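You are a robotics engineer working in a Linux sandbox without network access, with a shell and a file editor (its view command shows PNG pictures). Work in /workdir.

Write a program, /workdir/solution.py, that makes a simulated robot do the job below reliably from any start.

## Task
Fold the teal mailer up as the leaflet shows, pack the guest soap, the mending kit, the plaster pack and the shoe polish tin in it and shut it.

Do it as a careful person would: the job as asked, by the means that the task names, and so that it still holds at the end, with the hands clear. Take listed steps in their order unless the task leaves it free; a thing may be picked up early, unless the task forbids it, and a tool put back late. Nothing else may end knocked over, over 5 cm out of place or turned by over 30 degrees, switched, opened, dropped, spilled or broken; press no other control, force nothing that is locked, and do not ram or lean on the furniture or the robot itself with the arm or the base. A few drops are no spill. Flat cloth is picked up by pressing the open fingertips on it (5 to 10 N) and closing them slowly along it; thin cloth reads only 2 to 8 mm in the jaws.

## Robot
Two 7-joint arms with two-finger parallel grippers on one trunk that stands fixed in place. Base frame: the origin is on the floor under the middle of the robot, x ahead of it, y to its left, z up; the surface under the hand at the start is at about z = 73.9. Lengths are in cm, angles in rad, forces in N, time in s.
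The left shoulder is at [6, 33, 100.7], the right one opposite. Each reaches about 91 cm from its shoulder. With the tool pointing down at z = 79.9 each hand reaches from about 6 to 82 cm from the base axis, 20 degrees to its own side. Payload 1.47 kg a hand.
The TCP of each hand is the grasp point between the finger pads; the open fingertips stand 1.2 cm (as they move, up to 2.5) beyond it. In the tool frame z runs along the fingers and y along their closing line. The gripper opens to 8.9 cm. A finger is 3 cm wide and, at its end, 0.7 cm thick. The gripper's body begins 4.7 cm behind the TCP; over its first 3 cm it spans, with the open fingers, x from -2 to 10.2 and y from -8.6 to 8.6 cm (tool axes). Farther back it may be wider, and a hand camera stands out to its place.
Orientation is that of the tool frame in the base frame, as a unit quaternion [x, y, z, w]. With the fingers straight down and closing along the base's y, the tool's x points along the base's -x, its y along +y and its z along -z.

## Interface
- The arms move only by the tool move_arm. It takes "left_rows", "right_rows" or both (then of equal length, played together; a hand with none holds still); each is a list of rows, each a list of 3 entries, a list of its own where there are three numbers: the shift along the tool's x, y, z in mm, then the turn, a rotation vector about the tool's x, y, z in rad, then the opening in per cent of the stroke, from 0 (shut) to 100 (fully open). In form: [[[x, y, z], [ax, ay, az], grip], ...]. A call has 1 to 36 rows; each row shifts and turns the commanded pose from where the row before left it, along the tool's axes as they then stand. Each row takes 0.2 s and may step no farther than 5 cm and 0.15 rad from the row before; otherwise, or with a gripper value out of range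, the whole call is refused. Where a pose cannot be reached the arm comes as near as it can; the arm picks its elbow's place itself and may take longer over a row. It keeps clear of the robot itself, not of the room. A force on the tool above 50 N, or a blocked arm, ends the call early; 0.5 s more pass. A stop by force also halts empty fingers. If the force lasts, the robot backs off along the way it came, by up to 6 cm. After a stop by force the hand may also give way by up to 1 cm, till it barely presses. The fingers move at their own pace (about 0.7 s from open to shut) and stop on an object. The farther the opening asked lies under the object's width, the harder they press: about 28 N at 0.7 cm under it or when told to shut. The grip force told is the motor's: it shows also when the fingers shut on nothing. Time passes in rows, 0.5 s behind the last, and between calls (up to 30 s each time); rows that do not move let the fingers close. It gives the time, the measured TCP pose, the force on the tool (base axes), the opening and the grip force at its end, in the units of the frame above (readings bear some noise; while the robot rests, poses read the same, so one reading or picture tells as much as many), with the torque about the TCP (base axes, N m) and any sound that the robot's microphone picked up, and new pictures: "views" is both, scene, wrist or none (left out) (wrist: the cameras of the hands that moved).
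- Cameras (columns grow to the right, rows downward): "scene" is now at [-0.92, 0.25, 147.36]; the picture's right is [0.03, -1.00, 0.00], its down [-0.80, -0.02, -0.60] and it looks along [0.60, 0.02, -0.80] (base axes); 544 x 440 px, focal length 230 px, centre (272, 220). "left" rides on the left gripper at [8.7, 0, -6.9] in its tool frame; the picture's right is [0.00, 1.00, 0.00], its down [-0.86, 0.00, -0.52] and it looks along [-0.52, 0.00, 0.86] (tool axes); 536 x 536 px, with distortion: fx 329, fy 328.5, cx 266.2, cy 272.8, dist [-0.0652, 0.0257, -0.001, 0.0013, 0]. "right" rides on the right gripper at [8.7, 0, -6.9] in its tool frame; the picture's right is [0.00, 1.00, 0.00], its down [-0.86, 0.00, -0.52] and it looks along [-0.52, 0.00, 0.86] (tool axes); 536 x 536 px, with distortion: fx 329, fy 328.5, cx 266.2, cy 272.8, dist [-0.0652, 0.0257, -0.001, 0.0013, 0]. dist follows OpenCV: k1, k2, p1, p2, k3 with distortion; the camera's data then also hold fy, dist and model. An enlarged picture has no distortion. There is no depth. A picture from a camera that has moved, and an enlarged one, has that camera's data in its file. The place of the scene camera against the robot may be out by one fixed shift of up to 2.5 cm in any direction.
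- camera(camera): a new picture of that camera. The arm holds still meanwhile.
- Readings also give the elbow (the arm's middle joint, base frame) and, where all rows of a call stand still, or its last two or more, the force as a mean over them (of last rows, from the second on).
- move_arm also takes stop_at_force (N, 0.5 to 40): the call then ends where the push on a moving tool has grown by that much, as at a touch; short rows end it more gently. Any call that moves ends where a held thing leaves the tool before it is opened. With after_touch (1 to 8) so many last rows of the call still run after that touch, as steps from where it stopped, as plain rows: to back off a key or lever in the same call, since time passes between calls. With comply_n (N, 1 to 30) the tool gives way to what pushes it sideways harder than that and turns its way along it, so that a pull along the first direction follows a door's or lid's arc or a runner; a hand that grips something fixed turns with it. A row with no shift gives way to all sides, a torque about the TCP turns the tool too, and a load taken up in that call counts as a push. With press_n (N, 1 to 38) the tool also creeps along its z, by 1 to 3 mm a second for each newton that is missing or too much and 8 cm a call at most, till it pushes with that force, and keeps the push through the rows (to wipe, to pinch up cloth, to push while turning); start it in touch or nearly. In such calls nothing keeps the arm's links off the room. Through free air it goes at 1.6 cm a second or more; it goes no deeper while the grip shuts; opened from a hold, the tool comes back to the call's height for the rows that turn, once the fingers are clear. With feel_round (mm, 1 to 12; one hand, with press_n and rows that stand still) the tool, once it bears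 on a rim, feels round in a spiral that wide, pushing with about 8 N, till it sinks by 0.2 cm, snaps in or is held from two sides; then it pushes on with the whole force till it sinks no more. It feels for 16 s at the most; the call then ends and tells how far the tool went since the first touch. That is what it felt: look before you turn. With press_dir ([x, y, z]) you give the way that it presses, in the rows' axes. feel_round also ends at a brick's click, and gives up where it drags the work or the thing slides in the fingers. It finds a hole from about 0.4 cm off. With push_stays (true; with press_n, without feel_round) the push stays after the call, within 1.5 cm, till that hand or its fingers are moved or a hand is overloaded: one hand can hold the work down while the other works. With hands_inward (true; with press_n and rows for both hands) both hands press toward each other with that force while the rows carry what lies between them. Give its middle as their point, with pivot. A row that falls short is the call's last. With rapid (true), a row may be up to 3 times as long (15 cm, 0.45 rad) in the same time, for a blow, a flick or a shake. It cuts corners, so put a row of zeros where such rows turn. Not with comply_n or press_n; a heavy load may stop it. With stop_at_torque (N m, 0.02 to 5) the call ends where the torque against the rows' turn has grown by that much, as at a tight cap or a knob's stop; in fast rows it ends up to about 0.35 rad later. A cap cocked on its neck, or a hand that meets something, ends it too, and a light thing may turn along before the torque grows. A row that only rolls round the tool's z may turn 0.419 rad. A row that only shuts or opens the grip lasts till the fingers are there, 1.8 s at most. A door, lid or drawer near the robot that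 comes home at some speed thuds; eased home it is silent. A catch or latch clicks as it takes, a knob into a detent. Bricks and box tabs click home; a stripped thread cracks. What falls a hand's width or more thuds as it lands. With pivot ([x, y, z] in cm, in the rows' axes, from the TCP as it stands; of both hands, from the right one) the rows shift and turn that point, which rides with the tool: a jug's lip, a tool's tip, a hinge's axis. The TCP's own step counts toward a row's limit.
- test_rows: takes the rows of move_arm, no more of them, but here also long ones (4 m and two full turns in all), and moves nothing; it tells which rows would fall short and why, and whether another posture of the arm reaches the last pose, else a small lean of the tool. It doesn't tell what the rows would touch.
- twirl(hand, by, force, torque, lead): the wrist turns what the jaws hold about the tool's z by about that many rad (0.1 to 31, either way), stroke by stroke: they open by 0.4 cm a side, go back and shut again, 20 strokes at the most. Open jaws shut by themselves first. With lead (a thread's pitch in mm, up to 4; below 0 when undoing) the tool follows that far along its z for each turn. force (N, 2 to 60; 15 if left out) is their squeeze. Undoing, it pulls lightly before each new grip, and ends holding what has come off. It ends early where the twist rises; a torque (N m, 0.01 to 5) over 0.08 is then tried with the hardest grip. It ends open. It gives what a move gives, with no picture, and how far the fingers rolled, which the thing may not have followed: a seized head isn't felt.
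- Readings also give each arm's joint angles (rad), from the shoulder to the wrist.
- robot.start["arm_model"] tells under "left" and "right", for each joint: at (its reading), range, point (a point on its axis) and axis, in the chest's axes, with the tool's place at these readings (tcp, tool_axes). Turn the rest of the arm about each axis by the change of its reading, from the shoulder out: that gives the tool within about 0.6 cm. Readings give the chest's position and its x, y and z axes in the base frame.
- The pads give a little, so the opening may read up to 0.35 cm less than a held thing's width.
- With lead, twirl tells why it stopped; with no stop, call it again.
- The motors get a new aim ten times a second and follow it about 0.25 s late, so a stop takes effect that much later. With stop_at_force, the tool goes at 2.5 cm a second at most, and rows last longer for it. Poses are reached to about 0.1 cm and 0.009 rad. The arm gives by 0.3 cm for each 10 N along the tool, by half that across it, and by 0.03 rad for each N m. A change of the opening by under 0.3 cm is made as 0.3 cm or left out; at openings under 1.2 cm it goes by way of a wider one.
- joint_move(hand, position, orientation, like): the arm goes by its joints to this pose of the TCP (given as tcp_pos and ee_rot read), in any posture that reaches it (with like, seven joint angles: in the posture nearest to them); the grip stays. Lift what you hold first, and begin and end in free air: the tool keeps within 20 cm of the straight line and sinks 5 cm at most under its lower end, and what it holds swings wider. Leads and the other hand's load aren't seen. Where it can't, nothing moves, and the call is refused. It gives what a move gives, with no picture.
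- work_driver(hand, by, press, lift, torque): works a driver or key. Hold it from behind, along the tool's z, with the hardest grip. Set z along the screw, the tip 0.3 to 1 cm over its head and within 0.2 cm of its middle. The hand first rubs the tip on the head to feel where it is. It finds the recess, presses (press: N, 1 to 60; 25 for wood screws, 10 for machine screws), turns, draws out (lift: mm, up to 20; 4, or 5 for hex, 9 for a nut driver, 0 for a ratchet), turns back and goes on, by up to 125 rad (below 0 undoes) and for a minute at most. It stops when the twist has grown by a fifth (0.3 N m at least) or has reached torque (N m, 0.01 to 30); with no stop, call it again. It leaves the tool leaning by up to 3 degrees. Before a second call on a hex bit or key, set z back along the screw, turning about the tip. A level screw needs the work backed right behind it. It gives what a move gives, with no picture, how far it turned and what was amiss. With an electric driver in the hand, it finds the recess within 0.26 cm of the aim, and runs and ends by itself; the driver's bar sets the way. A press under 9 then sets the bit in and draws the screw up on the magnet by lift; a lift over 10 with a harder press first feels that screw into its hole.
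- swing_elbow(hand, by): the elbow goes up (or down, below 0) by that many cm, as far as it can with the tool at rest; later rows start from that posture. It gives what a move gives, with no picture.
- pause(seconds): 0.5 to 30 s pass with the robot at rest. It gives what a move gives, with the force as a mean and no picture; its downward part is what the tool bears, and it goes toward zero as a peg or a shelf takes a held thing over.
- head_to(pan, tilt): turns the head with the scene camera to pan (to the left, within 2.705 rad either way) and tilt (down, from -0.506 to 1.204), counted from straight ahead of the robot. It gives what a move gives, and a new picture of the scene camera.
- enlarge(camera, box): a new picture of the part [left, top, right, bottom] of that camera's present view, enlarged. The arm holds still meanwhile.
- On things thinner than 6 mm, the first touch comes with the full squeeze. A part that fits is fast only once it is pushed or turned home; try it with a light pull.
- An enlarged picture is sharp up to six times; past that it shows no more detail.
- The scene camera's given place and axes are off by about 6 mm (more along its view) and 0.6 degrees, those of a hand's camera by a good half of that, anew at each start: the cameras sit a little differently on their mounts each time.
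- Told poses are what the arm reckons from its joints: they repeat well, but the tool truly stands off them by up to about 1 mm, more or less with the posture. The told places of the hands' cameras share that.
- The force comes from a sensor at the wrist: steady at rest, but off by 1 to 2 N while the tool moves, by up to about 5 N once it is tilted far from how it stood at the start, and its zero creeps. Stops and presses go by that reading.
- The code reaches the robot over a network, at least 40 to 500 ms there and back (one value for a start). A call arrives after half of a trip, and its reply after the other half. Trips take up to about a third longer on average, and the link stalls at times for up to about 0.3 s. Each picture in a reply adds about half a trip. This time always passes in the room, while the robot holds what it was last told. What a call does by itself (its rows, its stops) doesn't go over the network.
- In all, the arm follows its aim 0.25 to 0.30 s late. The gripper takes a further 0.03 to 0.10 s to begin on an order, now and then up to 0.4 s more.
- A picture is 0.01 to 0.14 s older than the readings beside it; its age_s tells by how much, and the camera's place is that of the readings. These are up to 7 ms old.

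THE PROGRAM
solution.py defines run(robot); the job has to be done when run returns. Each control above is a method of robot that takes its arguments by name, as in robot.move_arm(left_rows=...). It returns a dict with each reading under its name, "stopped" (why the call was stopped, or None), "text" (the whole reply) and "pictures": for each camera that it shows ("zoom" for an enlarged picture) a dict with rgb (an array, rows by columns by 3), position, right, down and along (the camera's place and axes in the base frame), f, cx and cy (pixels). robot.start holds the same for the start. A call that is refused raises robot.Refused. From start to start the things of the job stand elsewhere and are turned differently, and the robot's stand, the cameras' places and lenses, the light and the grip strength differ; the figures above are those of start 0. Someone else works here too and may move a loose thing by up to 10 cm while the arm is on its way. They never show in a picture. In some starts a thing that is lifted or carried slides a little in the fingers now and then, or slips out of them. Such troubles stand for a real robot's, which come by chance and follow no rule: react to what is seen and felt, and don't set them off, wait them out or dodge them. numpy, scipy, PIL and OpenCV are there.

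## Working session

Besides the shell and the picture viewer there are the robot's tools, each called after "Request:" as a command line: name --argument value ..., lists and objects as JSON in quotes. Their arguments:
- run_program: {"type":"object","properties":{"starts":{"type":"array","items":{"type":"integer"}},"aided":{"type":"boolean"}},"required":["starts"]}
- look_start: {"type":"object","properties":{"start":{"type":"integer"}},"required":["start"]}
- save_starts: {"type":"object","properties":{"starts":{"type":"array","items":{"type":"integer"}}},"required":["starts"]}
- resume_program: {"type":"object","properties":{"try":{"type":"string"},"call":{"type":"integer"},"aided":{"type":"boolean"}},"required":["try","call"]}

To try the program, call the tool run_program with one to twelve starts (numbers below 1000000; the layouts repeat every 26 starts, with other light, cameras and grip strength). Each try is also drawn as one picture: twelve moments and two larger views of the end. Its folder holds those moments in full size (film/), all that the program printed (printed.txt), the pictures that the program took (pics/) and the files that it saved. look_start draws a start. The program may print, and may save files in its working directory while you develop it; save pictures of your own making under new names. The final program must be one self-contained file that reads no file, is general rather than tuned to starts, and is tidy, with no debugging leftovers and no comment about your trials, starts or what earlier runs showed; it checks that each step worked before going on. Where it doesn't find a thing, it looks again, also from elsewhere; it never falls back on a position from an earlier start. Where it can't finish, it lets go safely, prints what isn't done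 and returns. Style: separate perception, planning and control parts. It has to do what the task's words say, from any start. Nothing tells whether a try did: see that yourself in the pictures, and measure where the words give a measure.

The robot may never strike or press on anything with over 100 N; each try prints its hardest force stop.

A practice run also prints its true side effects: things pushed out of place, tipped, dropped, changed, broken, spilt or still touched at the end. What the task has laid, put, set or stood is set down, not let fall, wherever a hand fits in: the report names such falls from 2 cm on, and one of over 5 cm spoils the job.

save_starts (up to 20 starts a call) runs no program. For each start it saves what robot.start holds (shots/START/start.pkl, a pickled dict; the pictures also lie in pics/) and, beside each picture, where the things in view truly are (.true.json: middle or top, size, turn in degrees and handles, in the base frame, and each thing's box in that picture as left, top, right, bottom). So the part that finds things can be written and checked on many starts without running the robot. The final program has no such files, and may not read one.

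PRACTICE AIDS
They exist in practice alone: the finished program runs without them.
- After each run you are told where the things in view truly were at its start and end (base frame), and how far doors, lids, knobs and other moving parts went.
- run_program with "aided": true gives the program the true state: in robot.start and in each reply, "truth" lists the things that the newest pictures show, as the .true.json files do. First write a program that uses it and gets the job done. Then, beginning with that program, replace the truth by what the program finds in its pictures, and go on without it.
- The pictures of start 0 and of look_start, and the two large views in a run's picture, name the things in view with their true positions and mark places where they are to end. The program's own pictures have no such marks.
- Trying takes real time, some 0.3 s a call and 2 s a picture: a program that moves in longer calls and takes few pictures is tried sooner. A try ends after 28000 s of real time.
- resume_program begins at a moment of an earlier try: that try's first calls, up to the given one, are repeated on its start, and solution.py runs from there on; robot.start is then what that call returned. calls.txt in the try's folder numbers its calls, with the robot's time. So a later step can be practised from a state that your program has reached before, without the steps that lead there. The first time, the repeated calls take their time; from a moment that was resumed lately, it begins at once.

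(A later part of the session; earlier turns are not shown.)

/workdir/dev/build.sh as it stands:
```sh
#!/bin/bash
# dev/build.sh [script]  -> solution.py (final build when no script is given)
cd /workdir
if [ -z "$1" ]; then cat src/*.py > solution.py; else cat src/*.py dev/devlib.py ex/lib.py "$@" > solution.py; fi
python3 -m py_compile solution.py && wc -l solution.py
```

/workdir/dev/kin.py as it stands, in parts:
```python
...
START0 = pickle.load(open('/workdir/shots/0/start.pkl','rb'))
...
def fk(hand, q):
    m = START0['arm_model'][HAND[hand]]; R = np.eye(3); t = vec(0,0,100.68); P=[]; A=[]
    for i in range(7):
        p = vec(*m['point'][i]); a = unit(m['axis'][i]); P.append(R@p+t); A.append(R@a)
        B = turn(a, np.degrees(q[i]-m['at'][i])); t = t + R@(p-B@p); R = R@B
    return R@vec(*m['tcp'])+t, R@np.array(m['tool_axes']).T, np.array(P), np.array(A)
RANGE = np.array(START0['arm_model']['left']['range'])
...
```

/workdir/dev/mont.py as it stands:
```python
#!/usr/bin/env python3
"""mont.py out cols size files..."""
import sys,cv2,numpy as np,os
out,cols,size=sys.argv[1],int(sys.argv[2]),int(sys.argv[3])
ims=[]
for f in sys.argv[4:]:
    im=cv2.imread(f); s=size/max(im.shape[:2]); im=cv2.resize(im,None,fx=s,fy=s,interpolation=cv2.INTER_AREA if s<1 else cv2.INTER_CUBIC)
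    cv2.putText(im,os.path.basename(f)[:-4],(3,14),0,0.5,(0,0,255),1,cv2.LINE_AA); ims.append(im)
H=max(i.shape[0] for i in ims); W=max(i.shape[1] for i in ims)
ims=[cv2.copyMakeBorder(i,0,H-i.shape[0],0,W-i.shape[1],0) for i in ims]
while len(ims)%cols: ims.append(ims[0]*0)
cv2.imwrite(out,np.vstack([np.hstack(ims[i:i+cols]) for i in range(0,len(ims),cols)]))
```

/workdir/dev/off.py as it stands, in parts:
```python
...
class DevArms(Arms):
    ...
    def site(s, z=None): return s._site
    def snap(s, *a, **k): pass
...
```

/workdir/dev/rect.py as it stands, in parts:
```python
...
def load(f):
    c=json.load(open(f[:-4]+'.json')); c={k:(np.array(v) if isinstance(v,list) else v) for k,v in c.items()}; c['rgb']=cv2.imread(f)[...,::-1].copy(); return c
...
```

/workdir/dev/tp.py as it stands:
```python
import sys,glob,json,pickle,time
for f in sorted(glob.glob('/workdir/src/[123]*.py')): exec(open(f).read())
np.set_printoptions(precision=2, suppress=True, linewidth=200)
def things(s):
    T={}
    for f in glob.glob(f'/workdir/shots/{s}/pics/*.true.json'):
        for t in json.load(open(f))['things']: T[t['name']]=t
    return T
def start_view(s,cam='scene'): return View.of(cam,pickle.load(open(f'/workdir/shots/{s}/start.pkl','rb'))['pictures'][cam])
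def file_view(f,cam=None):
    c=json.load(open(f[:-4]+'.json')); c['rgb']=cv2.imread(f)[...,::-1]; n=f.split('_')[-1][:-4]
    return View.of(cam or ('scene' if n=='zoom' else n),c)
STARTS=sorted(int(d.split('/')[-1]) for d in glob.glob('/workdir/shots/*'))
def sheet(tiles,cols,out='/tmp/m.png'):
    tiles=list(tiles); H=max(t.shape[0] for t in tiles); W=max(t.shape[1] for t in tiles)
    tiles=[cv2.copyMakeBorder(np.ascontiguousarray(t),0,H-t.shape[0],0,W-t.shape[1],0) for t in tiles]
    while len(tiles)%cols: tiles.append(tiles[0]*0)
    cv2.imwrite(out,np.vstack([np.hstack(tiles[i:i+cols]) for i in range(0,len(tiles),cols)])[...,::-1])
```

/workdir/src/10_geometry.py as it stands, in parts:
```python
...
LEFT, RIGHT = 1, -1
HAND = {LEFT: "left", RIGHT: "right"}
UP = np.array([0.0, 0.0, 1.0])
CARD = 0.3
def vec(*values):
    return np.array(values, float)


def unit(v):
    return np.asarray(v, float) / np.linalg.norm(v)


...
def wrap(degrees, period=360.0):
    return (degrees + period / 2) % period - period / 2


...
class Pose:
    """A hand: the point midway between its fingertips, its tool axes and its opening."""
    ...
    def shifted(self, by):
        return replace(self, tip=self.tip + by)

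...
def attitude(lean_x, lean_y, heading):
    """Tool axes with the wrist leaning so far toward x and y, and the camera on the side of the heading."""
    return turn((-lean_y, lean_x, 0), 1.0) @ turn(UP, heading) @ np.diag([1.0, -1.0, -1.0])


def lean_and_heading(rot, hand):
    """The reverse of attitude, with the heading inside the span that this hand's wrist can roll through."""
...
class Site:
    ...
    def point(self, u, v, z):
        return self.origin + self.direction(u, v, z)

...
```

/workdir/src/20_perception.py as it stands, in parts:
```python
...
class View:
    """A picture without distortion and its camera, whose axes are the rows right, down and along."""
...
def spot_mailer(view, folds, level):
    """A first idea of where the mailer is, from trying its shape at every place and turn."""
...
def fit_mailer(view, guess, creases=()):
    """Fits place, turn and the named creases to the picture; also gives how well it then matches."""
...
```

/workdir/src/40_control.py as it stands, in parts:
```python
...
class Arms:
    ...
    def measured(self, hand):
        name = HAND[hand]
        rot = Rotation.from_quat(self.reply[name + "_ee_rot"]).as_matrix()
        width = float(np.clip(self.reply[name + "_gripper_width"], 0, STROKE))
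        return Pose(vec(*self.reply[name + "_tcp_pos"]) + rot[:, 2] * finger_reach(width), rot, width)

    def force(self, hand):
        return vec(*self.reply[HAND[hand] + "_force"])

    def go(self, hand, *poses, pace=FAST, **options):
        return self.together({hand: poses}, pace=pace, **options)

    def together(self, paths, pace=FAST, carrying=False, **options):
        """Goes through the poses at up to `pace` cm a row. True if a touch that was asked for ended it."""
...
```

View /tmp/m.png

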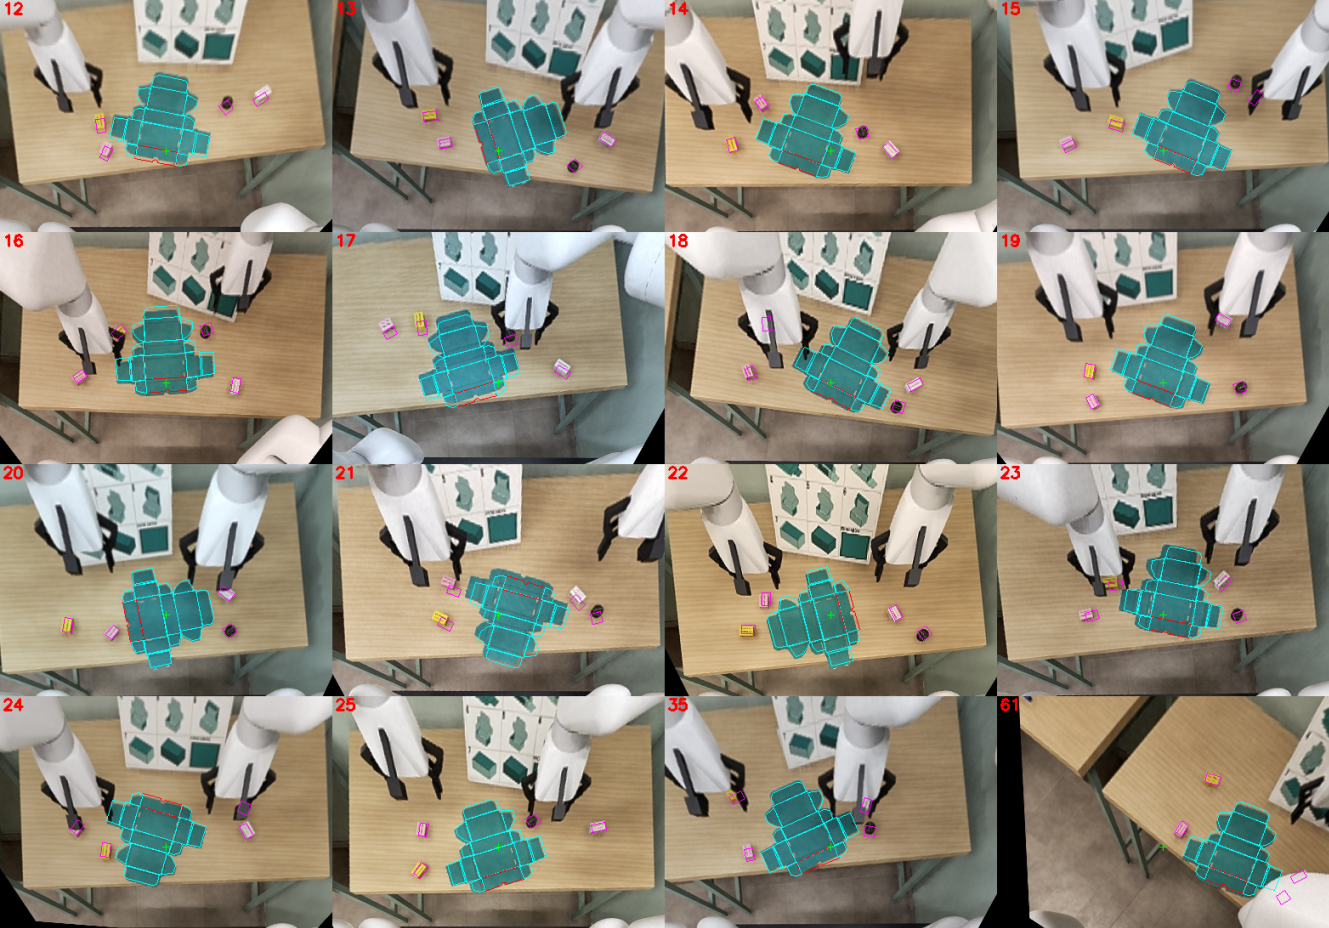

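```bash
cd /workdir
python3 - <<'EOF'
exec(open('/workdir/dev/tp.py').read())
print({tuple(things(s)['teal mailer']['size']) for s in STARTS})
for n in ('guest soap','mending kit','plaster pack','shoe polish tin'): print({tuple(things(s)[n]['size']) for s in STARTS})
for s in STARTS[:14]:
    st=pickle.load(open(f'/workdir/shots/{s}/start.pkl','rb')); print(s,st['head pan, tilt'],st['left_tcp_pos'],st['right_tcp_pos'],st['left_ee_rot'],st['right_ee_rot'])
EOF
grep -h -i "pinch\|grip\|front\|lid" runs/02[0-8]*/printed.txt | cut -c1-80 | head -20
cat > ex/s1.py <<'EOF'
def run(robot):
    A = DevArms(robot); log = {}
    def keep(name, r, cam):
        log[name] = r['pictures'][cam]
        for t in r['truth']: log.setdefault('truth', {})[t['name']] = t
        log[name]['truth'] = {t['name']: t for t in r['truth']}
        return View.of(cam, r['pictures'][cam])
    out = {h: Pose(vec(38, 42 * h, 102), attitude(0, 0, -90 * h)) for h in HAND}
    A.together({h: [out[h]] for h in HAND})
    v = keep('scene', robot.camera(camera='scene'), 'scene')
    m, match = fit_mailer(v, spot_mailer(v, {}, 74)); c = m.site.point(6, 0, 0)
    keep('blank', A.snap(c, 24), 'zoom')
    for h in HAND: keep('side%d' % h, A.snap(vec(58, c[1] + 32 * h, 74), 30), 'zoom')
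    first = LEFT if c[1] > 0 else RIGHT
    for h in (first, -first):
        sh = vec(6, 33 * h, 74); d = c - sh; p = sh + unit(d) * min(np.linalg.norm(d), 60) + UP * 27
        A.go(h, Pose(p, attitude(0, 0, 90 * h)), views='wrist'); keep('wa%d' % h, A.reply, HAND[h])
        A.go(h, Pose(p, attitude(0, 0, -90 * h)), views='wrist'); keep('wb%d' % h, A.reply, HAND[h])
        if h == first:
            q = Pose(m.site.point(3, 0, 4), attitude(0, 0, -90 * h)); A.go(h, q)
            A.go(h, q.shifted(-UP * 7), pace=.3, stop_at_force=4)
            print('touch', round(A.measured(h).tip[2] - CARD, 2), A.force(h), log['truth']['teal mailer']['foot_top_z']); log['level'] = A.measured(h).tip[2] - CARD
            A.go(h, q)
        A.go(h, out[h], views='wrist'); keep('out%d' % h, A.reply, HAND[h])
    keep('blank2', A.snap(c, 24), 'zoom')
    for names in (('guest soap', 'plaster pack'), ('mending kit', 'shoe polish tin')):
        paths = {}
        for h, n in zip(HAND, names):
            t = log['truth'][n]; p = vec(*t['centre']); d = vec(6, 33 * h, 74) - p; b = np.degrees(np.arctan2(d[1], d[0])); r = np.linalg.norm(d)
            hd = -110 * h + wrap(t['yaw'] + 90 + 110 * h, 180); lean = max(0, r - 60) * 2
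            paths[h] = [Pose(p + UP * 7, attitude(lean * d[0] / r, lean * d[1] / r, hd), 8.8)]
        try: A.together(paths, views='wrist')
        except Setback as e: print(e)
        for h, n in zip(HAND, names): keep(n, A.reply, HAND[h])
    _pickle.dump(log, open('log.pkl', 'wb'))
EOF
dev/build.sh ex/s1.py
```

```text
{(19.1, 10.8, 0.3)}
{(5.6, 3.8, 1.8)}
{(6.2, 4.0, 1.7)}
{(6.4, 3.6, 1.7)}
{(4.8, 4.8, 1.7)}
0 [0.026, 0.925] [46.57, 26.07, 98.82] [37.37, -11.69, 107.81] [0.0, 1.0, -0.002, 0.001] [0.0, 1.0, 0.0, 0.0]
1 [0.061, 0.841] [45.42, 18.39, 98.77] [41.11, -21.27, 105.22] [0.0, 1.0, 0.0, 0.0] [0.001, 1.0, 0.0, 0.0]
2 [-0.035, 0.826] [43.79, 15.02, 105.25] [43.11, -16.75, 99.6] [0.0, 1.0, 0.0, 0.0] [-0.001, 1.0, 0.0, -0.001]
3 [-0.129, 0.719] [44.46, 12.84, 104.3] [44.84, -29.03, 98.11] [0.0, 1.0, 0.0, 0.0] [-0.001, 1.0, 0.0, 0.001]
4 [0.188, 0.859] [47.61, 24.24, 101.59] [45.23, -9.8, 103.91] [-0.001, 1.0, 0.001, -0.001] [-0.001, 1.0, 0.0, 0.0]
5 [0.061, 1.026] [46.69, 25.92, 99.08] [49.3, -22.18, 99.09] [0.0, 1.0, 0.0, 0.0] [0.0, 1.0, 0.0, 0.001]
6 [-0.038, 1.004] [46.87, 16.57, 97.74] [60.78, -25.54, 97.83] [-0.001, 1.0, 0.0, 0.0] [-0.001, 1.0, 0.0, 0.0]
7 [-0.29, 0.787] [38.51, 7.0, 105.55] [50.5, -35.71, 98.35] [0.0, 1.0, 0.0, -0.001] [0.001, 1.0, 0.0, 0.0]
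8 [0.192, 0.908] [43.75, 39.83, 106.2] [44.94, -11.05, 102.85] [0.0, 1.0, 0.0, 0.0] [0.0, 1.0, 0.0, 0.0]
9 [-0.564, 0.876] [45.84, -6.62, 98.34] [39.53, -50.42, 104.78] [0.0, 1.0, 0.001, 0.0] [0.0, 1.0, 0.0, 0.0]
10 [-0.061, 0.74] [45.59, 8.16, 105.09] [51.52, -33.82, 100.94] [0.0, 1.0, 0.0, 0.0] [-0.001, 1.0, 0.0, 0.0]
11 [0.159, 0.836] [41.05, 21.59, 104.02] [55.54, -8.65, 100.49] [0.0, 1.0, 0.0, 0.001] [0.001, 1.0, 0.0, 0.0]
12 [0.063, 0.632] [47.24, 24.85, 101.7] [34.98, -60.65, 104.39] [-0.001, 1.0, -0.001, 0.001] [0.0, 1.0, 0.0, 0.0]
13 [-0.103, 0.89] [43.01, 17.12, 106.89] [39.82, -23.51, 105.97] [0.0, 1.0, 0.0, 0.0] [0.0, 1.0, 0.0, 0.0]
up t143 lF[0,2,1]w0.28 rF[0,0,0]w0.00 M[51.3,-0.2,74.0]y1t0 B=81 F=78 LID=7 lFE=
Loff t145 lF[0,1,0]w6.04 rF[0,0,0]w0.00 M[51.2,-0.2,74.0]y1t0 B=72 LID=2 lFE=-10
front ear176 t87 lF[-1,1,0]w0.32 rF[1,-1,0]w0.00 M[51.9,0.0,74.1]y0t0 B=60 F=84 
Rfront t104 lF[0,1,0]w0.00 rF[0,0,1]w0.28 M[52.0,0.0,74.1]y0t1 B=60 F=80 lFE=-10
front ear176 t125 lF[2,3,0]w0.00 rF[-2,-2,0]w0.32 M[51.9,0.1,74.0]y0t0 B=60 F=84
Llid t149 lF[-1,-1,0]w0.28 rF[1,2,1]w0.28 M[52.0,0.1,74.1]y0t0 B=71 F=88 lBE=83 
b90 t151 lF[1,0,0]w0.28 rF[-1,1,0]w0.32 M[51.9,0.1,74.1]y0t0 B=88 F=89 LID=2 rBE
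press t152 lF[0,0,6]w0.28 rF[-1,1,0]w0.28 M[51.9,0.1,74.0]y0t0 B=88 F=88 LID=2 r
Roff t157 lF[1,-1,5]w0.32 rF[0,0,1]w0.00 M[52.0,0.1,74.0]y0t0 B=88 LID=2 lBE=83 
rolled t165 lF[1,1,7]w0.32 rF[0,0,1]w0.00 M[51.9,0.3,75.1]y0t7 B=88 LID=3 lBE=83
up t172 lF[1,0,5]w0.32 rF[0,-1,0]w0.00 M[52.0,0.2,74.0]y0t0 LID=2 lBE=83 rBE=89 
r100 t175 lF[0,1,6]w0.32 rF[0,1,4]w6.00 M[52.0,0.2,74.0]y0t0 F=78 LID=2 rBE=89 r
r130 t177 lF[0,-1,6]w0.28 rF[1,0,4]w3.16 M[52.0,0.1,74.0]y0t0 F=79 LID=2 rBE=89 
r160 t179 lF[1,-1,6]w0.28 rF[0,-1,7]w2.00 M[52.0,0.1,74.0]y0t0 F=79 LID=2 rBE=89
r180 t180 lF[1,-1,5]w0.28 rF[-2,-1,13]w1.24 M[52.0,0.1,74.0]y0t0 F=79 LID=2 rBE=
sq t181 lF[0,-1,5]w0.28 rF[-3,-4,14]w0.92 M[52.0,0.1,74.0]y0t0 F=80 LID=2 rBE=90
d1 t183 lF[1,-1,5]w0.32 rF[-7,-9,28]w0.92 M[52.0,0.1,74.0]y0t0 F=81 LID=2 rBE=90
d2 t185 lF[1,0,5]w0.32 rF[-11,-13,40]w0.92 M[52.0,0.1,74.0]y0t0 F=81 LID=2 rBE=9
d3 t186 lF[1,0,5]w0.32 rF[-9,-12,41]w0.92 M[52.0,0.1,74.0]y0t0 F=81 LID=2 rBE=90
open t190 lF[0,0,6]w0.28 rF[1,1,2]w2.52 M[52.0,0.1,74.0]y0t0 F=81 LID=2 rBE=89 r
697 solution.py
```

Request:
run_program --starts '[4,6,9,11]' --aided true

```text
start 4: the program ran to its end; ended at 48 s after 17 calls; force stops 0; side effects: none; picture: runs/032_start4/film.png
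truly, at the start (base frame, cm): teal mailer middle [59.0, 8.1, 73.2], turned 140.0 degrees; guest soap middle [52.4, 38.3, 73.9], turned -27.0 degrees; teal mailer inside top [58.7, 7.8, 73.3], turned 140.0 degrees; mending kit middle [75.1, 42.7, 73.9], turned -140.0 degrees; plaster pack middle [65.7, -15.0, 73.9], turned 115.0 degrees; shoe polish tin middle [57.9, -20.7, 73.9], turned 37.0 degrees; teal mailer right inner wall middle [44.2, 20.6, 73.2], turned to 0.0 degrees (shut 90.0, open 0.0); teal mailer right wall top middle [46.7, 18.4, 73.2], turned to 0.0 degrees (shut 90.0, open 0.0); teal mailer right outer wall middle [49.3, 16.3, 73.2], turned to -0.0 degrees (shut 90.0, open 0.0); teal mailer right front ear middle [55.5, 21.9, 73.2], turned to -0.0 degrees (shut 90.0, open 0.0); teal mailer tuck flap middle [43.0, -10.7, 73.2], turned to -0.0 degrees (shut 90.0, open 0.0); teal mailer lid middle [48.1, -4.7, 73.2], turned to -0.0 degrees (shut 90.0, open 0.0); teal mailer right back ear middle [44.7, 9.2, 73.2], turned to 0.0 degrees (shut 90.0, open 0.0); teal mailer left lid wing middle [56.3, -11.6, 73.2], turned to 0.0 degrees (shut 90.0, open 0.0); teal mailer right lid wing middle [40.0, 2.2, 73.2], turned to 0.0 degrees (shut 90.0, open 0.0); teal mailer back wall middle [53.5, 1.6, 73.2], turned to -0.0 degrees (shut 90.0, open 0.0)
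truly, at the end (base frame, cm): teal mailer middle [59.0, 8.0, 73.2], turned 140.0 degrees; guest soap middle [52.4, 38.3, 73.9], turned -27.0 degrees; teal mailer inside top [58.8, 7.7, 73.3], turned 140.0 degrees; mending kit middle [75.1, 42.7, 73.9], turned -140.0 degrees; plaster pack middle [65.7, -15.0, 73.9], turned 115.0 degrees; shoe polish tin middle [57.9, -20.7, 73.9], turned 37.0 degrees; teal mailer left lid wing middle [56.3, -11.7, 73.2], turned to 0.0 degrees (shut 90.0, open 0.0); teal mailer left back ear middle [62.5, -5.8, 73.2], turned to 0.0 degrees (shut 90.0, open 0.0); teal mailer tuck flap middle [43.1, -10.8, 73.2], turned to -0.0 degrees (shut 90.0, open 0.0); teal mailer lid middle [48.2, -4.7, 73.2], turned to 0.0 degrees (shut 90.0, open 0.0); teal mailer left inner wall middle [73.8, -4.5, 73.2], turned to -0.0 degrees (shut 90.0, open 0.0); teal mailer back wall middle [53.5, 1.6, 73.2], turned to -0.0 degrees (shut 90.0, open 0.0); teal mailer left wall top middle [71.3, -2.3, 73.2], turned to -0.0 degrees (shut 90.0, open 0.0); teal mailer left outer wall middle [68.7, -0.1, 73.2], turned to 0.0 degrees (shut 90.0, open 0.0); teal mailer right front ear middle [55.5, 21.9, 73.2], turned to 0.0 degrees (shut 90.0, open 0.0); teal mailer right lid wing middle [40.0, 2.2, 73.2], turned to 0.0 degrees (shut 90.0, open 0.0)
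truly, parts that move: teal mailer right inner wall turns from 90 (shut) to 0 (open) degrees: 0 at the start, 0 to 0 on the way, -0 at the end; teal mailer right wall top turns from 90 (shut) to 0 (open) degrees: 0 at the start, 0 to 0 on the way, -0 at the end; teal mailer right outer wall turns from 90 (shut) to 0 (open) degrees: -0 at the start, -0 to -0 on the way, 0 at the end; teal mailer right front ear turns from 90 (shut) to 0 (open) degrees: -0 at the start, -0 to -0 on the way, 0 at the end; teal mailer tuck flap turns from 90 (shut) to 0 (open) degrees: -0 at the start, -0 to -0 on the way, -0 at the end; teal mailer lid turns from 90 (shut) to 0 (open) degrees: -0 at the start, -0 to -0 on the way, 0 at the end; teal mailer right back ear turns from 90 (shut) to 0 (open) degrees: 0 at the start, 0 to 0 on the way, 0 at the end; teal mailer left lid wing turns from 90 (shut) to 0 (open) degrees: 0 at the start, 0 to 0 on the way, 0 at the end
- t21 lF[1,1,1]w0.00 rF[0,0,0]w0.00 M[59.0,8.0,73.2]y230t0  stopped in row 19 (left hand): the force on the tool changed by as much as was asked; the commanded pose now l
touch 73.0 [0.8 0.7 0.9] [73.0, 73.3]

start 6: the program ran to its end; ended at 45 s after 17 calls; force stops 0; side effects: none; picture: runs/032_start6/film.png
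truly, at the start (base frame, cm): teal mailer middle [51.9, 0.7, 74.4], turned -72.0 degrees; guest soap middle [56.6, 22.8, 75.1], turned 40.0 degrees; teal mailer inside top [52.3, 0.8, 74.5], turned -72.0 degrees; mending kit middle [69.3, 23.6, 75.1], turned -103.0 degrees; plaster pack middle [66.1, -36.9, 75.1], turned 150.0 degrees; shoe polish tin middle [70.8, -12.0, 75.1], turned -112.0 degrees; teal mailer left wall top middle [47.1, 16.0, 74.4], turned to 0.0 degrees (shut 90.0, open 0.0); teal mailer left inner wall middle [46.1, 19.1, 74.4], turned to 0.0 degrees (shut 90.0, open 0.0); teal mailer left outer wall middle [48.1, 12.7, 74.4], turned to -0.0 degrees (shut 90.0, open 0.0); teal mailer right inner wall middle [57.8, -17.8, 74.4], turned to 0.0 degrees (shut 90.0, open 0.0); teal mailer left front ear middle [40.5, 9.3, 74.4], turned to -0.0 degrees (shut 90.0, open 0.0); teal mailer left back ear middle [56.4, 14.3, 74.4], turned to 0.0 degrees (shut 90.0, open 0.0); teal mailer right wall top middle [56.8, -14.6, 74.4], turned to 0.0 degrees (shut 90.0, open 0.0); teal mailer right outer wall middle [55.7, -11.4, 74.4], turned to -0.0 degrees (shut 90.0, open 0.0); teal mailer left lid wing middle [64.7, 15.9, 74.4], turned to 0.0 degrees (shut 90.0, open 0.0); teal mailer right back ear middle [63.3, -7.9, 74.4], turned to 0.0 degrees (shut 90.0, open 0.0)
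truly, at the end (base frame, cm): teal mailer middle [51.9, 0.7, 74.4], turned -72.0 degrees; guest soap middle [56.6, 22.8, 75.1], turned 40.0 degrees; teal mailer inside top [52.3, 0.8, 74.5], turned -72.0 degrees; mending kit middle [69.3, 23.6, 75.1], turned -103.0 degrees; shoe polish tin middle [70.8, -12.0, 75.1], turned -112.0 degrees; teal mailer right lid wing middle [71.2, -4.5, 74.4], turned to 0.0 degrees (shut 90.0, open 0.0); teal mailer right back ear middle [63.4, -7.9, 74.4], turned to 0.0 degrees (shut 90.0, open 0.0); teal mailer left lid wing middle [64.7, 15.9, 74.4], turned to 0.0 degrees (shut 90.0, open 0.0); teal mailer right inner wall middle [57.8, -17.8, 74.4], turned to -0.0 degrees (shut 90.0, open 0.0); teal mailer right wall top middle [56.8, -14.6, 74.4], turned to -0.0 degrees (shut 90.0, open 0.0); teal mailer right outer wall middle [55.7, -11.4, 74.4], turned to 0.0 degrees (shut 90.0, open 0.0); teal mailer left back ear middle [56.4, 14.3, 74.4], turned to 0.0 degrees (shut 90.0, open 0.0); teal mailer tuck flap middle [75.5, 8.1, 74.4], turned to -0.0 degrees (shut 90.0, open 0.0); teal mailer lid middle [67.9, 5.7, 74.4], turned to 0.0 degrees (shut 90.0, open 0.0); teal mailer back wall middle [60.0, 3.2, 74.4], turned to -0.0 degrees (shut 90.0, open 0.0); teal mailer right front ear middle [47.5, -12.9, 74.4], turned to 0.0 degrees (shut 90.0, open 0.0)
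truly, parts that move: teal mailer left wall top turns from 90 (shut) to 0 (open) degrees: 0 at the start, 0 to 0 on the way, -0 at the end; teal mailer left inner wall turns from 90 (shut) to 0 (open) degrees: 0 at the start, 0 to 0 on the way, -0 at the end; teal mailer left outer wall turns from 90 (shut) to 0 (open) degrees: -0 at the start, -0 to -0 on the way, 0 at the end; teal mailer right inner wall turns from 90 (shut) to 0 (open) degrees: 0 at the start, 0 to 0 on the way, -0 at the end; teal mailer left front ear turns from 90 (shut) to 0 (open) degrees: -0 at the start, -0 to -0 on the way, 0 at the end; teal mailer left back ear turns from 90 (shut) to 0 (open) degrees: 0 at the start, 0 to 0 on the way, 0 at the end; teal mailer right wall top turns from 90 (shut) to 0 (open) degrees: 0 at the start, 0 to 0 on the way, -0 at the end; teal mailer right outer wall turns from 90 (shut) to 0 (open) degrees: -0 at the start, -0 to -0 on the way, 0 at the end
- t18 lF[0,0,1]w0.00 rF[0,0,0]w0.00 M[51.9,0.7,74.4]y18t0  stopped in row 14 (left hand): the force on the tool changed by as much as was asked; the commanded pose now l
touch 74.28 [0.2 0.4 0.7] [74.2, 74.5]

start 9: the program crashed; ended at 6 s after 6 calls; force stops 0; side effects: none; picture: runs/032_start9/film.png
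truly, at the start (base frame, cm): teal mailer middle [44.7, -31.4, 74.6], turned -111.0 degrees; guest soap middle [60.3, -8.4, 75.4], turned 147.0 degrees; teal mailer inside top [45.1, -31.6, 74.8], turned -111.0 degrees; mending kit middle [82.6, -22.5, 75.3], turned 73.0 degrees; plaster pack middle [38.5, -61.3, 75.3], turned -61.0 degrees; shoe polish tin middle [29.1, -54.3, 75.3], turned 123.0 degrees; teal mailer left inner wall middle [51.6, -13.3, 74.6], turned to 0.0 degrees (shut 90.0, open 0.0); teal mailer left wall top middle [50.4, -16.5, 74.6], turned to 0.0 degrees (shut 90.0, open 0.0); teal mailer left front ear middle [41.0, -17.6, 74.6], turned to -0.0 degrees (shut 90.0, open 0.0); teal mailer left outer wall middle [49.2, -19.6, 74.6], turned to -0.0 degrees (shut 90.0, open 0.0); teal mailer right inner wall middle [37.8, -49.5, 74.6], turned to 0.0 degrees (shut 90.0, open 0.0); teal mailer right wall top middle [39.0, -46.4, 74.6], turned to 0.0 degrees (shut 90.0, open 0.0); teal mailer right outer wall middle [40.2, -43.3, 74.6], turned to -0.0 degrees (shut 90.0, open 0.0); teal mailer left back ear middle [56.6, -23.5, 74.6], turned to 0.0 degrees (shut 90.0, open 0.0); teal mailer right back ear middle [48.3, -45.3, 74.6], turned to 0.0 degrees (shut 90.0, open 0.0); teal mailer right front ear middle [32.8, -39.4, 74.6], turned to -0.0 degrees (shut 90.0, open 0.0)
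truly, at the end (base frame, cm): teal mailer middle [44.7, -31.4, 74.6], turned -111.0 degrees; guest soap middle [60.3, -8.4, 75.4], turned 147.0 degrees; teal mailer inside top [45.1, -31.6, 74.8], turned -111.0 degrees; mending kit middle [82.6, -22.5, 75.3], turned 73.0 degrees; plaster pack middle [38.5, -61.3, 75.3], turned -61.0 degrees; shoe polish tin middle [29.1, -54.3, 75.3], turned 123.0 degrees; teal mailer right outer wall middle [40.2, -43.3, 74.6], turned to -0.0 degrees (shut 90.0, open 0.0); teal mailer right wall top middle [39.0, -46.4, 74.6], turned to 0.0 degrees (shut 90.0, open 0.0); teal mailer right front ear middle [32.8, -39.4, 74.6], turned to -0.0 degrees (shut 90.0, open 0.0); teal mailer right inner wall middle [37.8, -49.5, 74.6], turned to 0.0 degrees (shut 90.0, open 0.0); teal mailer right back ear middle [48.3, -45.3, 74.6], turned to 0.0 degrees (shut 90.0, open 0.0); teal mailer front wall middle [36.8, -28.5, 74.6], turned to 0.0 degrees (shut 90.0, open 0.0); teal mailer back wall middle [52.6, -34.5, 74.6], turned to -0.0 degrees (shut 90.0, open 0.0); teal mailer right lid wing middle [56.6, -47.4, 74.6], turned to 0.0 degrees (shut 90.0, open 0.0); teal mailer lid middle [60.3, -37.4, 74.6], turned to -0.0 degrees (shut 90.0, open 0.0); teal mailer left front ear middle [41.0, -17.6, 74.6], turned to -0.0 degrees (shut 90.0, open 0.0)
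truly, parts that move: teal mailer left inner wall turns from 90 (shut) to 0 (open) degrees: 0 at the start, 0 to 0 on the way, 0 at the end; teal mailer left wall top turns from 90 (shut) to 0 (open) degrees: 0 at the start, 0 to 0 on the way, 0 at the end; teal mailer left front ear turns from 90 (shut) to 0 (open) degrees: -0 at the start, -0 to -0 on the way, -0 at the end; teal mailer left outer wall turns from 90 (shut) to 0 (open) degrees: -0 at the start, -0 to -0 on the way, -0 at the end; teal mailer right inner wall turns from 90 (shut) to 0 (open) degrees: 0 at the start, 0 to 0 on the way, 0 at the end; teal mailer right wall top turns from 90 (shut) to 0 (open) degrees: 0 at the start, 0 to 0 on the way, 0 at the end; teal mailer right outer wall turns from 90 (shut) to 0 (open) degrees: -0 at the start, -0 to -0 on the way, -0 at the end; teal mailer left back ear turns from 90 (shut) to 0 (open) degrees: 0 at the start, 0 to 0 on the way, 0 at the end
- t6 lF[0,0,0]w0.00 rF[0,0,0]w0.00 M[44.7,-31.4,74.6]y-21t0  right hand out of reach, approached as far as the arm can: row 1 (row 1: the arm would meet the robot's body; 
Traceback (most recent call last):
  File "solution.py", line 679, in run
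    A.go(h, Pose(p, attitude(0, 0, 90 * h)), views='wrist'); keep('wa%d' % h, A.reply, HAND[h])
    ~~~~^^^^^^^^^^^^^^^^^^^^^^^^^^^^^^^^^^^^^^^^^^^^^^^^^^^
  File "solution.py", line 413, in go
    return self.together({hand: poses}, pace=pace, **options)
           ~~~~~~~~~~~~~^^^^^^^^^^^^^^^^^^^^^^^^^^^^^^^^^^^^^
  File "solution.py", line 511, in together
    return super().together(paths, pace=pace, **options)
           ~~~~~~~~~~~~~~~~^^^^^^^^^^^^^^^^^^^^^^^^^^^^^
  File "solution.py", line 436, in together
    raise Setback("an arm stopped short: " + str(self.reply["stopped"] or "out of reach"))
<run_path>.Setback: an arm stopped short: out of reach

start 11: the program ran to its end; ended at 53 s after 17 calls; force stops 0; side effects: none; picture: runs/032_start11/film.png
truly, at the start (base frame, cm): teal mailer middle [60.4, 8.3, 73.4], turned -120.0 degrees; guest soap middle [52.2, 49.3, 74.1], turned -129.0 degrees; teal mailer inside top [60.7, 8.1, 73.5], turned -120.0 degrees; mending kit middle [60.4, 33.0, 74.1], turned 52.0 degrees; plaster pack middle [87.5, -14.4, 74.1], turned -168.0 degrees; shoe polish tin middle [64.2, -23.4, 74.1], turned -155.0 degrees; teal mailer right wall top middle [52.5, -5.6, 73.4], turned to 0.0 degrees (shut 90.0, open 0.0); teal mailer right inner wall middle [50.8, -8.5, 73.4], turned to 0.0 degrees (shut 90.0, open 0.0); teal mailer right outer wall middle [54.1, -2.7, 73.4], turned to -0.0 degrees (shut 90.0, open 0.0); teal mailer right back ear middle [61.9, -5.9, 73.4], turned to 0.0 degrees (shut 90.0, open 0.0); teal mailer right front ear middle [47.4, 2.3, 73.4], turned to -0.0 degrees (shut 90.0, open 0.0); teal mailer right lid wing middle [69.7, -9.3, 73.4], turned to 0.0 degrees (shut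 90.0, open 0.0); teal mailer back wall middle [67.7, 4.1, 73.4], turned to -0.0 degrees (shut 90.0, open 0.0); teal mailer front wall middle [53.1, 12.5, 73.4], turned to 0.0 degrees (shut 90.0, open 0.0); teal mailer lid middle [74.9, 0.0, 73.4], turned to -0.0 degrees (shut 90.0, open 0.0); teal mailer left front ear middle [58.9, 22.5, 73.4], turned to -0.0 degrees (shut 90.0, open 0.0)
truly, at the end (base frame, cm): teal mailer middle [60.4, 8.3, 73.4], turned -120.0 degrees; guest soap middle [52.2, 49.3, 74.1], turned -129.0 degrees; teal mailer inside top [60.8, 8.1, 73.5], turned -120.0 degrees; mending kit middle [60.4, 33.0, 74.1], turned 52.0 degrees; plaster pack middle [87.5, -14.4, 74.1], turned -168.0 degrees; shoe polish tin middle [64.2, -23.4, 74.1], turned -155.0 degrees; teal mailer left front ear middle [58.9, 22.5, 73.4], turned to 0.0 degrees (shut 90.0, open 0.0); teal mailer left inner wall middle [70.0, 25.1, 73.4], turned to -0.0 degrees (shut 90.0, open 0.0); teal mailer left wall top middle [68.3, 22.2, 73.4], turned to -0.0 degrees (shut 90.0, open 0.0); teal mailer right lid wing middle [69.7, -9.3, 73.4], turned to 0.0 degrees (shut 90.0, open 0.0); teal mailer left outer wall middle [66.7, 19.3, 73.4], turned to 0.0 degrees (shut 90.0, open 0.0); teal mailer right back ear middle [61.9, -5.9, 73.4], turned to 0.0 degrees (shut 90.0, open 0.0); teal mailer right inner wall middle [50.8, -8.6, 73.4], turned to -0.0 degrees (shut 90.0, open 0.0); teal mailer right wall top middle [52.5, -5.7, 73.4], turned to -0.0 degrees (shut 90.0, open 0.0); teal mailer front wall middle [53.1, 12.4, 73.4], turned to 0.0 degrees (shut 90.0, open 0.0); teal mailer left back ear middle [73.4, 14.3, 73.4], turned to 0.0 degrees (shut 90.0, open 0.0)
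truly, parts that move: teal mailer right wall top turns from 90 (shut) to 0 (open) degrees: 0 at the start, 0 to 0 on the way, -0 at the end; teal mailer right inner wall turns from 90 (shut) to 0 (open) degrees: 0 at the start, 0 to 0 on the way, -0 at the end; teal mailer right outer wall turns from 90 (shut) to 0 (open) degrees: -0 at the start, -0 to -0 on the way, 0 at the end; teal mailer right back ear turns from 90 (shut) to 0 (open) degrees: 0 at the start, 0 to 0 on the way, 0 at the end; teal mailer right front ear turns from 90 (shut) to 0 (open) degrees: -0 at the start, -0 to -0 on the way, 0 at the end; teal mailer right lid wing turns from 90 (shut) to 0 (open) degrees: 0 at the start, 0 to 0 on the way, 0 at the end; teal mailer back wall turns from 90 (shut) to 0 (open) degrees: -0 at the start, -0 to -0 on the way, -0 at the end; teal mailer front wall turns from 90 (shut) to 0 (open) degrees: 0 at the start, 0 to 0 on the way, 0 at the end
- t23 lF[0,0,1]w0.00 rF[0,0,0]w0.00 M[60.4,8.3,73.4]y-30t0  stopped in row 17 (left hand): the force on the tool changed by as much as was asked; the commanded pose now l
touch 73.23 [0.  0.1 0.6] [73.2, 73.5]
```

```bash
cd /workdir && cut -c1-900 runs/032_start9/calls.txt | tail -8; ls runs/032_start9 runs/032_start9/pics runs/032_start4/pics | tr '\n' ' '; python3 dev/mont.py /tmp/m.png 5 310 $(ls runs/032_start4/pics/*.png | tail -15) runs/032_start9/pics/*_scene.png runs/032_start9/film/$(ls runs/032_start9/film | tail -1)
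```

```text
1 3.6 s move_arm
2 3.8 s camera
3 4.3 s enlarge
4 4.6 s enlarge
5 4.9 s enlarge
6 5.9 s move_arm
runs/032_start4/pics: 000_left.json 000_left.png 000_right.json 000_right.png 000_scene.json 000_scene.png 002_scene.json 002_scene.png 003_zoom.json 003_zoom.png 004_zoom.json 004_zoom.png 005_zoom.json 005_zoom.png 006_left.json 006_left.png 008_left.json 008_left.png 014_left.json 014_left.png 016_right.json 016_right.png 018_right.json 018_right.png 020_right.json 020_right.png 021_zoom.json 021_zoom.png 022_left.json 022_left.png 022_right.json 022_right.png 024_left.json 024_left.png 024_right.json 024_right.png  runs/032_start9: calls.txt film film.png pics printed.txt solution.py  runs/032_start9/pics: 000_left.json 000_left.png 000_right.json 000_right.png 000_scene.json 000_scene.png 002_scene.json 002_scene.png 003_zoom.json 003_zoom.png 004_zoom.json 004_zoom.png 005_zoom.json 005_zoom.png 006_right.json 006_right.png 
```

View /tmp/m.png

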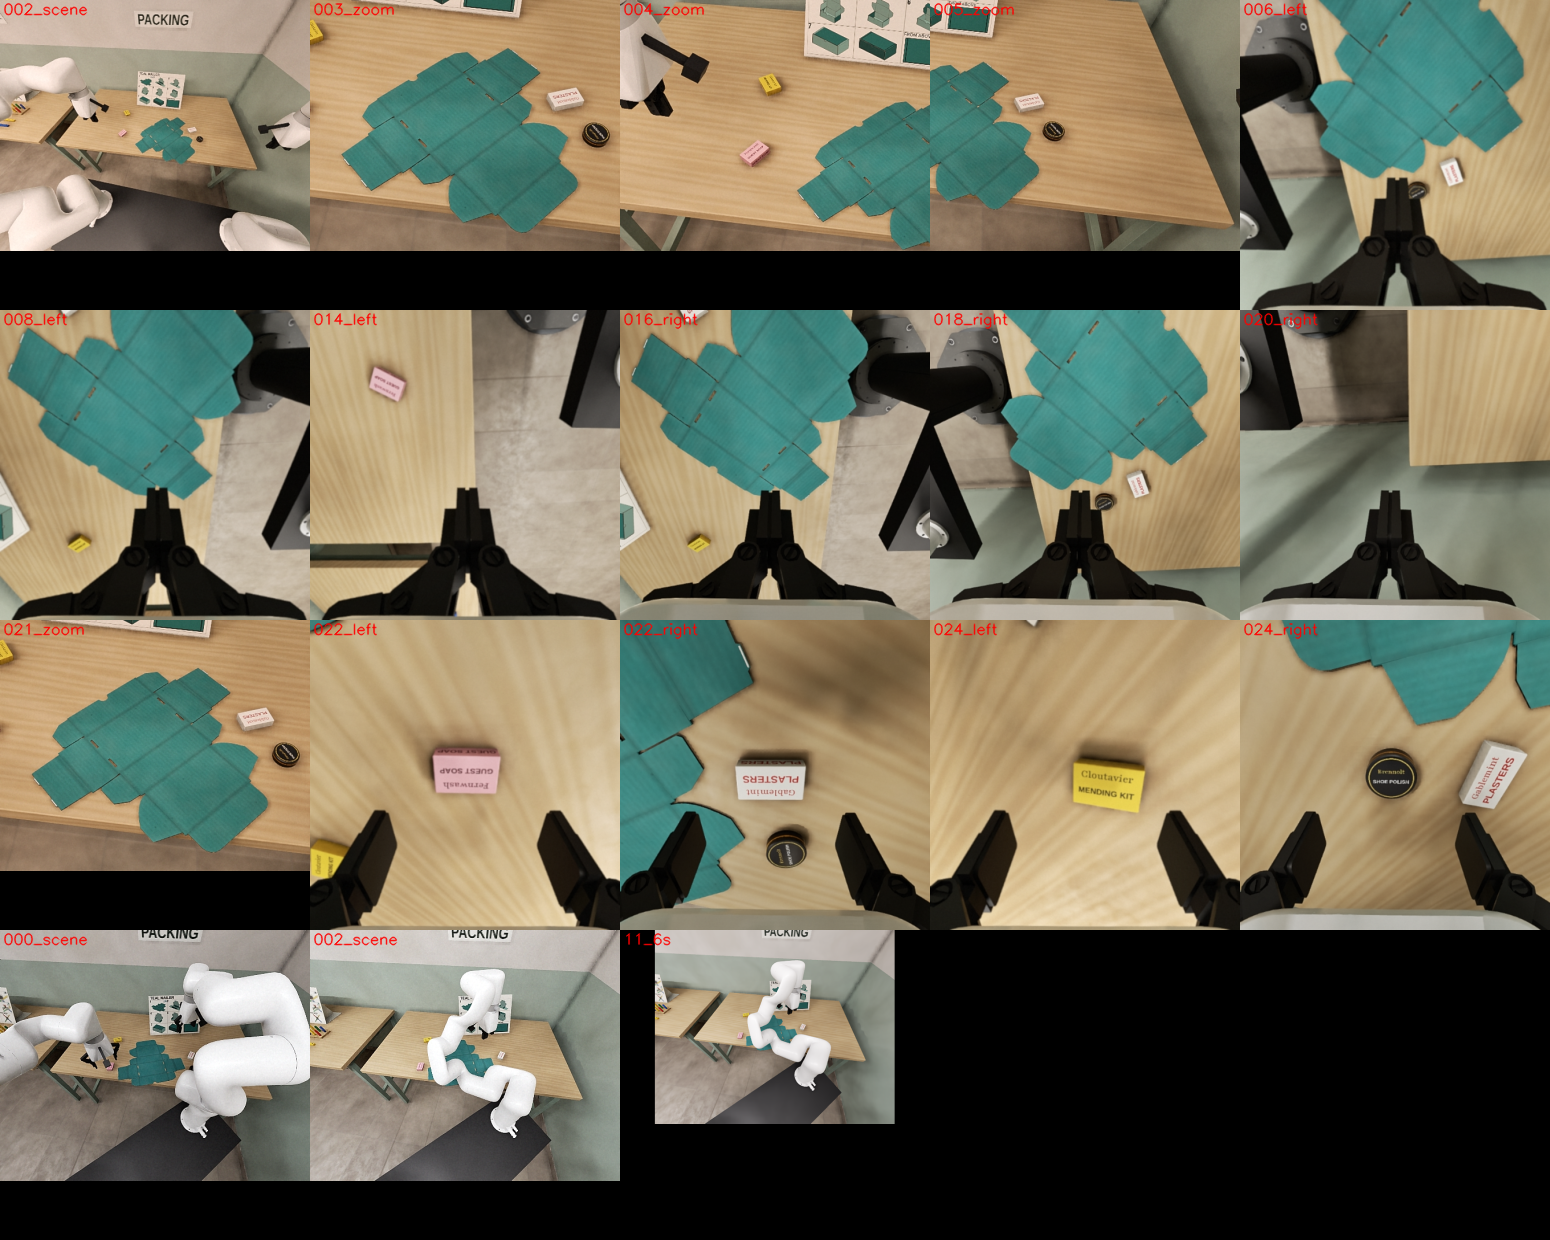

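```bash
cd /workdir && python3 - <<'EOF'
exec(open('/workdir/dev/tp.py').read()); exec(open('/workdir/dev/kin.py').read())
for s in STARTS[:26:2]+[9,61]:
    st=pickle.load(open(f'/workdir/shots/{s}/start.pkl','rb')); print(s,np.round(st['left_joint angles'],1),np.round(st['right_joint angles'],1))
print(RANGE.T)
for h in HAND:
    m=START0['arm_model'][HAND[h]]; print(np.array(m['axis'])[:2].ravel(), np.array(m['point'])[:2].ravel())
    for q in ([0,0,0,1.5,0,1.5,0],[np.pi/4,0,0,1.5,0,1.5,0]):
        p,R,P,A=fk(h,np.array(q)); print(h,p,lean_and_heading(R,h),P[3])
EOF
```

```text
0 [ 1.6 -0.7 -1.2  2.2 -0.6  1.4 -2.4] [ 0.9 -0.4 -0.3  2.1 -0.1  1.4 -2.5]
2 [ 0.9 -0.2 -0.4  2.  -0.1  1.3 -2.6] [ 1.2 -0.3 -0.7  2.2 -0.2  1.2 -2.6]
4 [ 1.3 -0.3 -1.   2.1 -0.3  1.3 -2.7] [ 0.5 -0.1  0.1  1.9  0.   1.3 -2.6]
6 [ 1.4 -0.2 -0.9  2.1 -0.2  1.1 -2.6] [-0.8  0.6  1.2  1.6 -0.6  1.3 -2.6]
8 [-0.8 -0.4  0.5  2.1  0.2  1.4  2.8] [ 0.6 -0.1 -0.1  2.  -0.   1.3 -2.6]
10 [ 0.4 -0.   0.1  1.8  0.   1.3 -2.6] [ 1.6 -0.7 -1.3  2.  -0.7  1.4 -2.6]
12 [ 1.6 -0.7 -1.1  2.1 -0.6  1.4 -2.4] [-0.7 -0.3 -0.1  2.1 -0.   1.3  2.4]
14 [ 1.4 -0.9 -0.7  2.1 -0.5  1.7 -2.3] [ 0.1  0.2  0.4  1.6 -0.1  1.4 -2.6]
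16 [ 1.3 -0.4 -0.8  2.2 -0.3  1.3 -2.5] [-0.6  0.6  1.1  1.5 -0.6  1.4 -2.6]
18 [ 0.9 -0.3 -0.2  2.1 -0.1  1.4 -2.5] [ 1.6 -0.7 -1.1  2.2 -0.6  1.3 -2.4]
20 [ 1.3 -0.5 -0.7  2.1 -0.3  1.4 -2.5] [ 0.9 -0.3 -0.3  2.  -0.1  1.4 -2.4]
22 [ 1.3 -0.4 -0.7  2.2 -0.3  1.3 -2.5] [ 1.1 -0.4 -0.6  2.1 -0.2  1.4 -2.6]
24 [ 1.2 -0.5 -0.7  2.1 -0.3  1.4 -2.5] [ 1.2 -0.3 -0.6  2.1 -0.2  1.3 -2.6]
9 [ 0.8  0.3  0.   1.6 -0.   1.2 -2.4] [-1.1 -0.4  0.5  2.2  0.2  1.4  2.5]
61 [-0.5 -0.3  0.2  2.   0.   1.4  2.8] [-1.2 -0.5  0.7  2.2  0.3  1.3  2.5]
[[-3.05 -2.02 -3.05 -0.05 -3.05 -1.66 -3.05]
 [ 3.05  2.06  3.05  3.16  3.05  3.11  3.05]]
[ 0.    0.   -1.    1.   -0.02  0.  ] [ 6. 33.  0.  6. 33.  0.]
1 [ 55.88  33.01 116.78] [-8.12  0.    0.  ] [ 11.25  33.01 129.98]
1 [ 41.27  -2.26 116.78] [ -5.74   5.74 -45.  ] [  9.71  29.29 129.98]
[ 0.   0.   1.  -0.8  0.6  0. ] [  6. -33.   0.   6. -33.   0.]
-1 [ 55.88 -33.   116.78] [-8.11  0.   -0.01] [ 11.25 -33.   129.98]
-1 [ 41.28   2.27 116.78] [-5.74 -5.74 44.99] [  9.71 -29.28 129.98]
```

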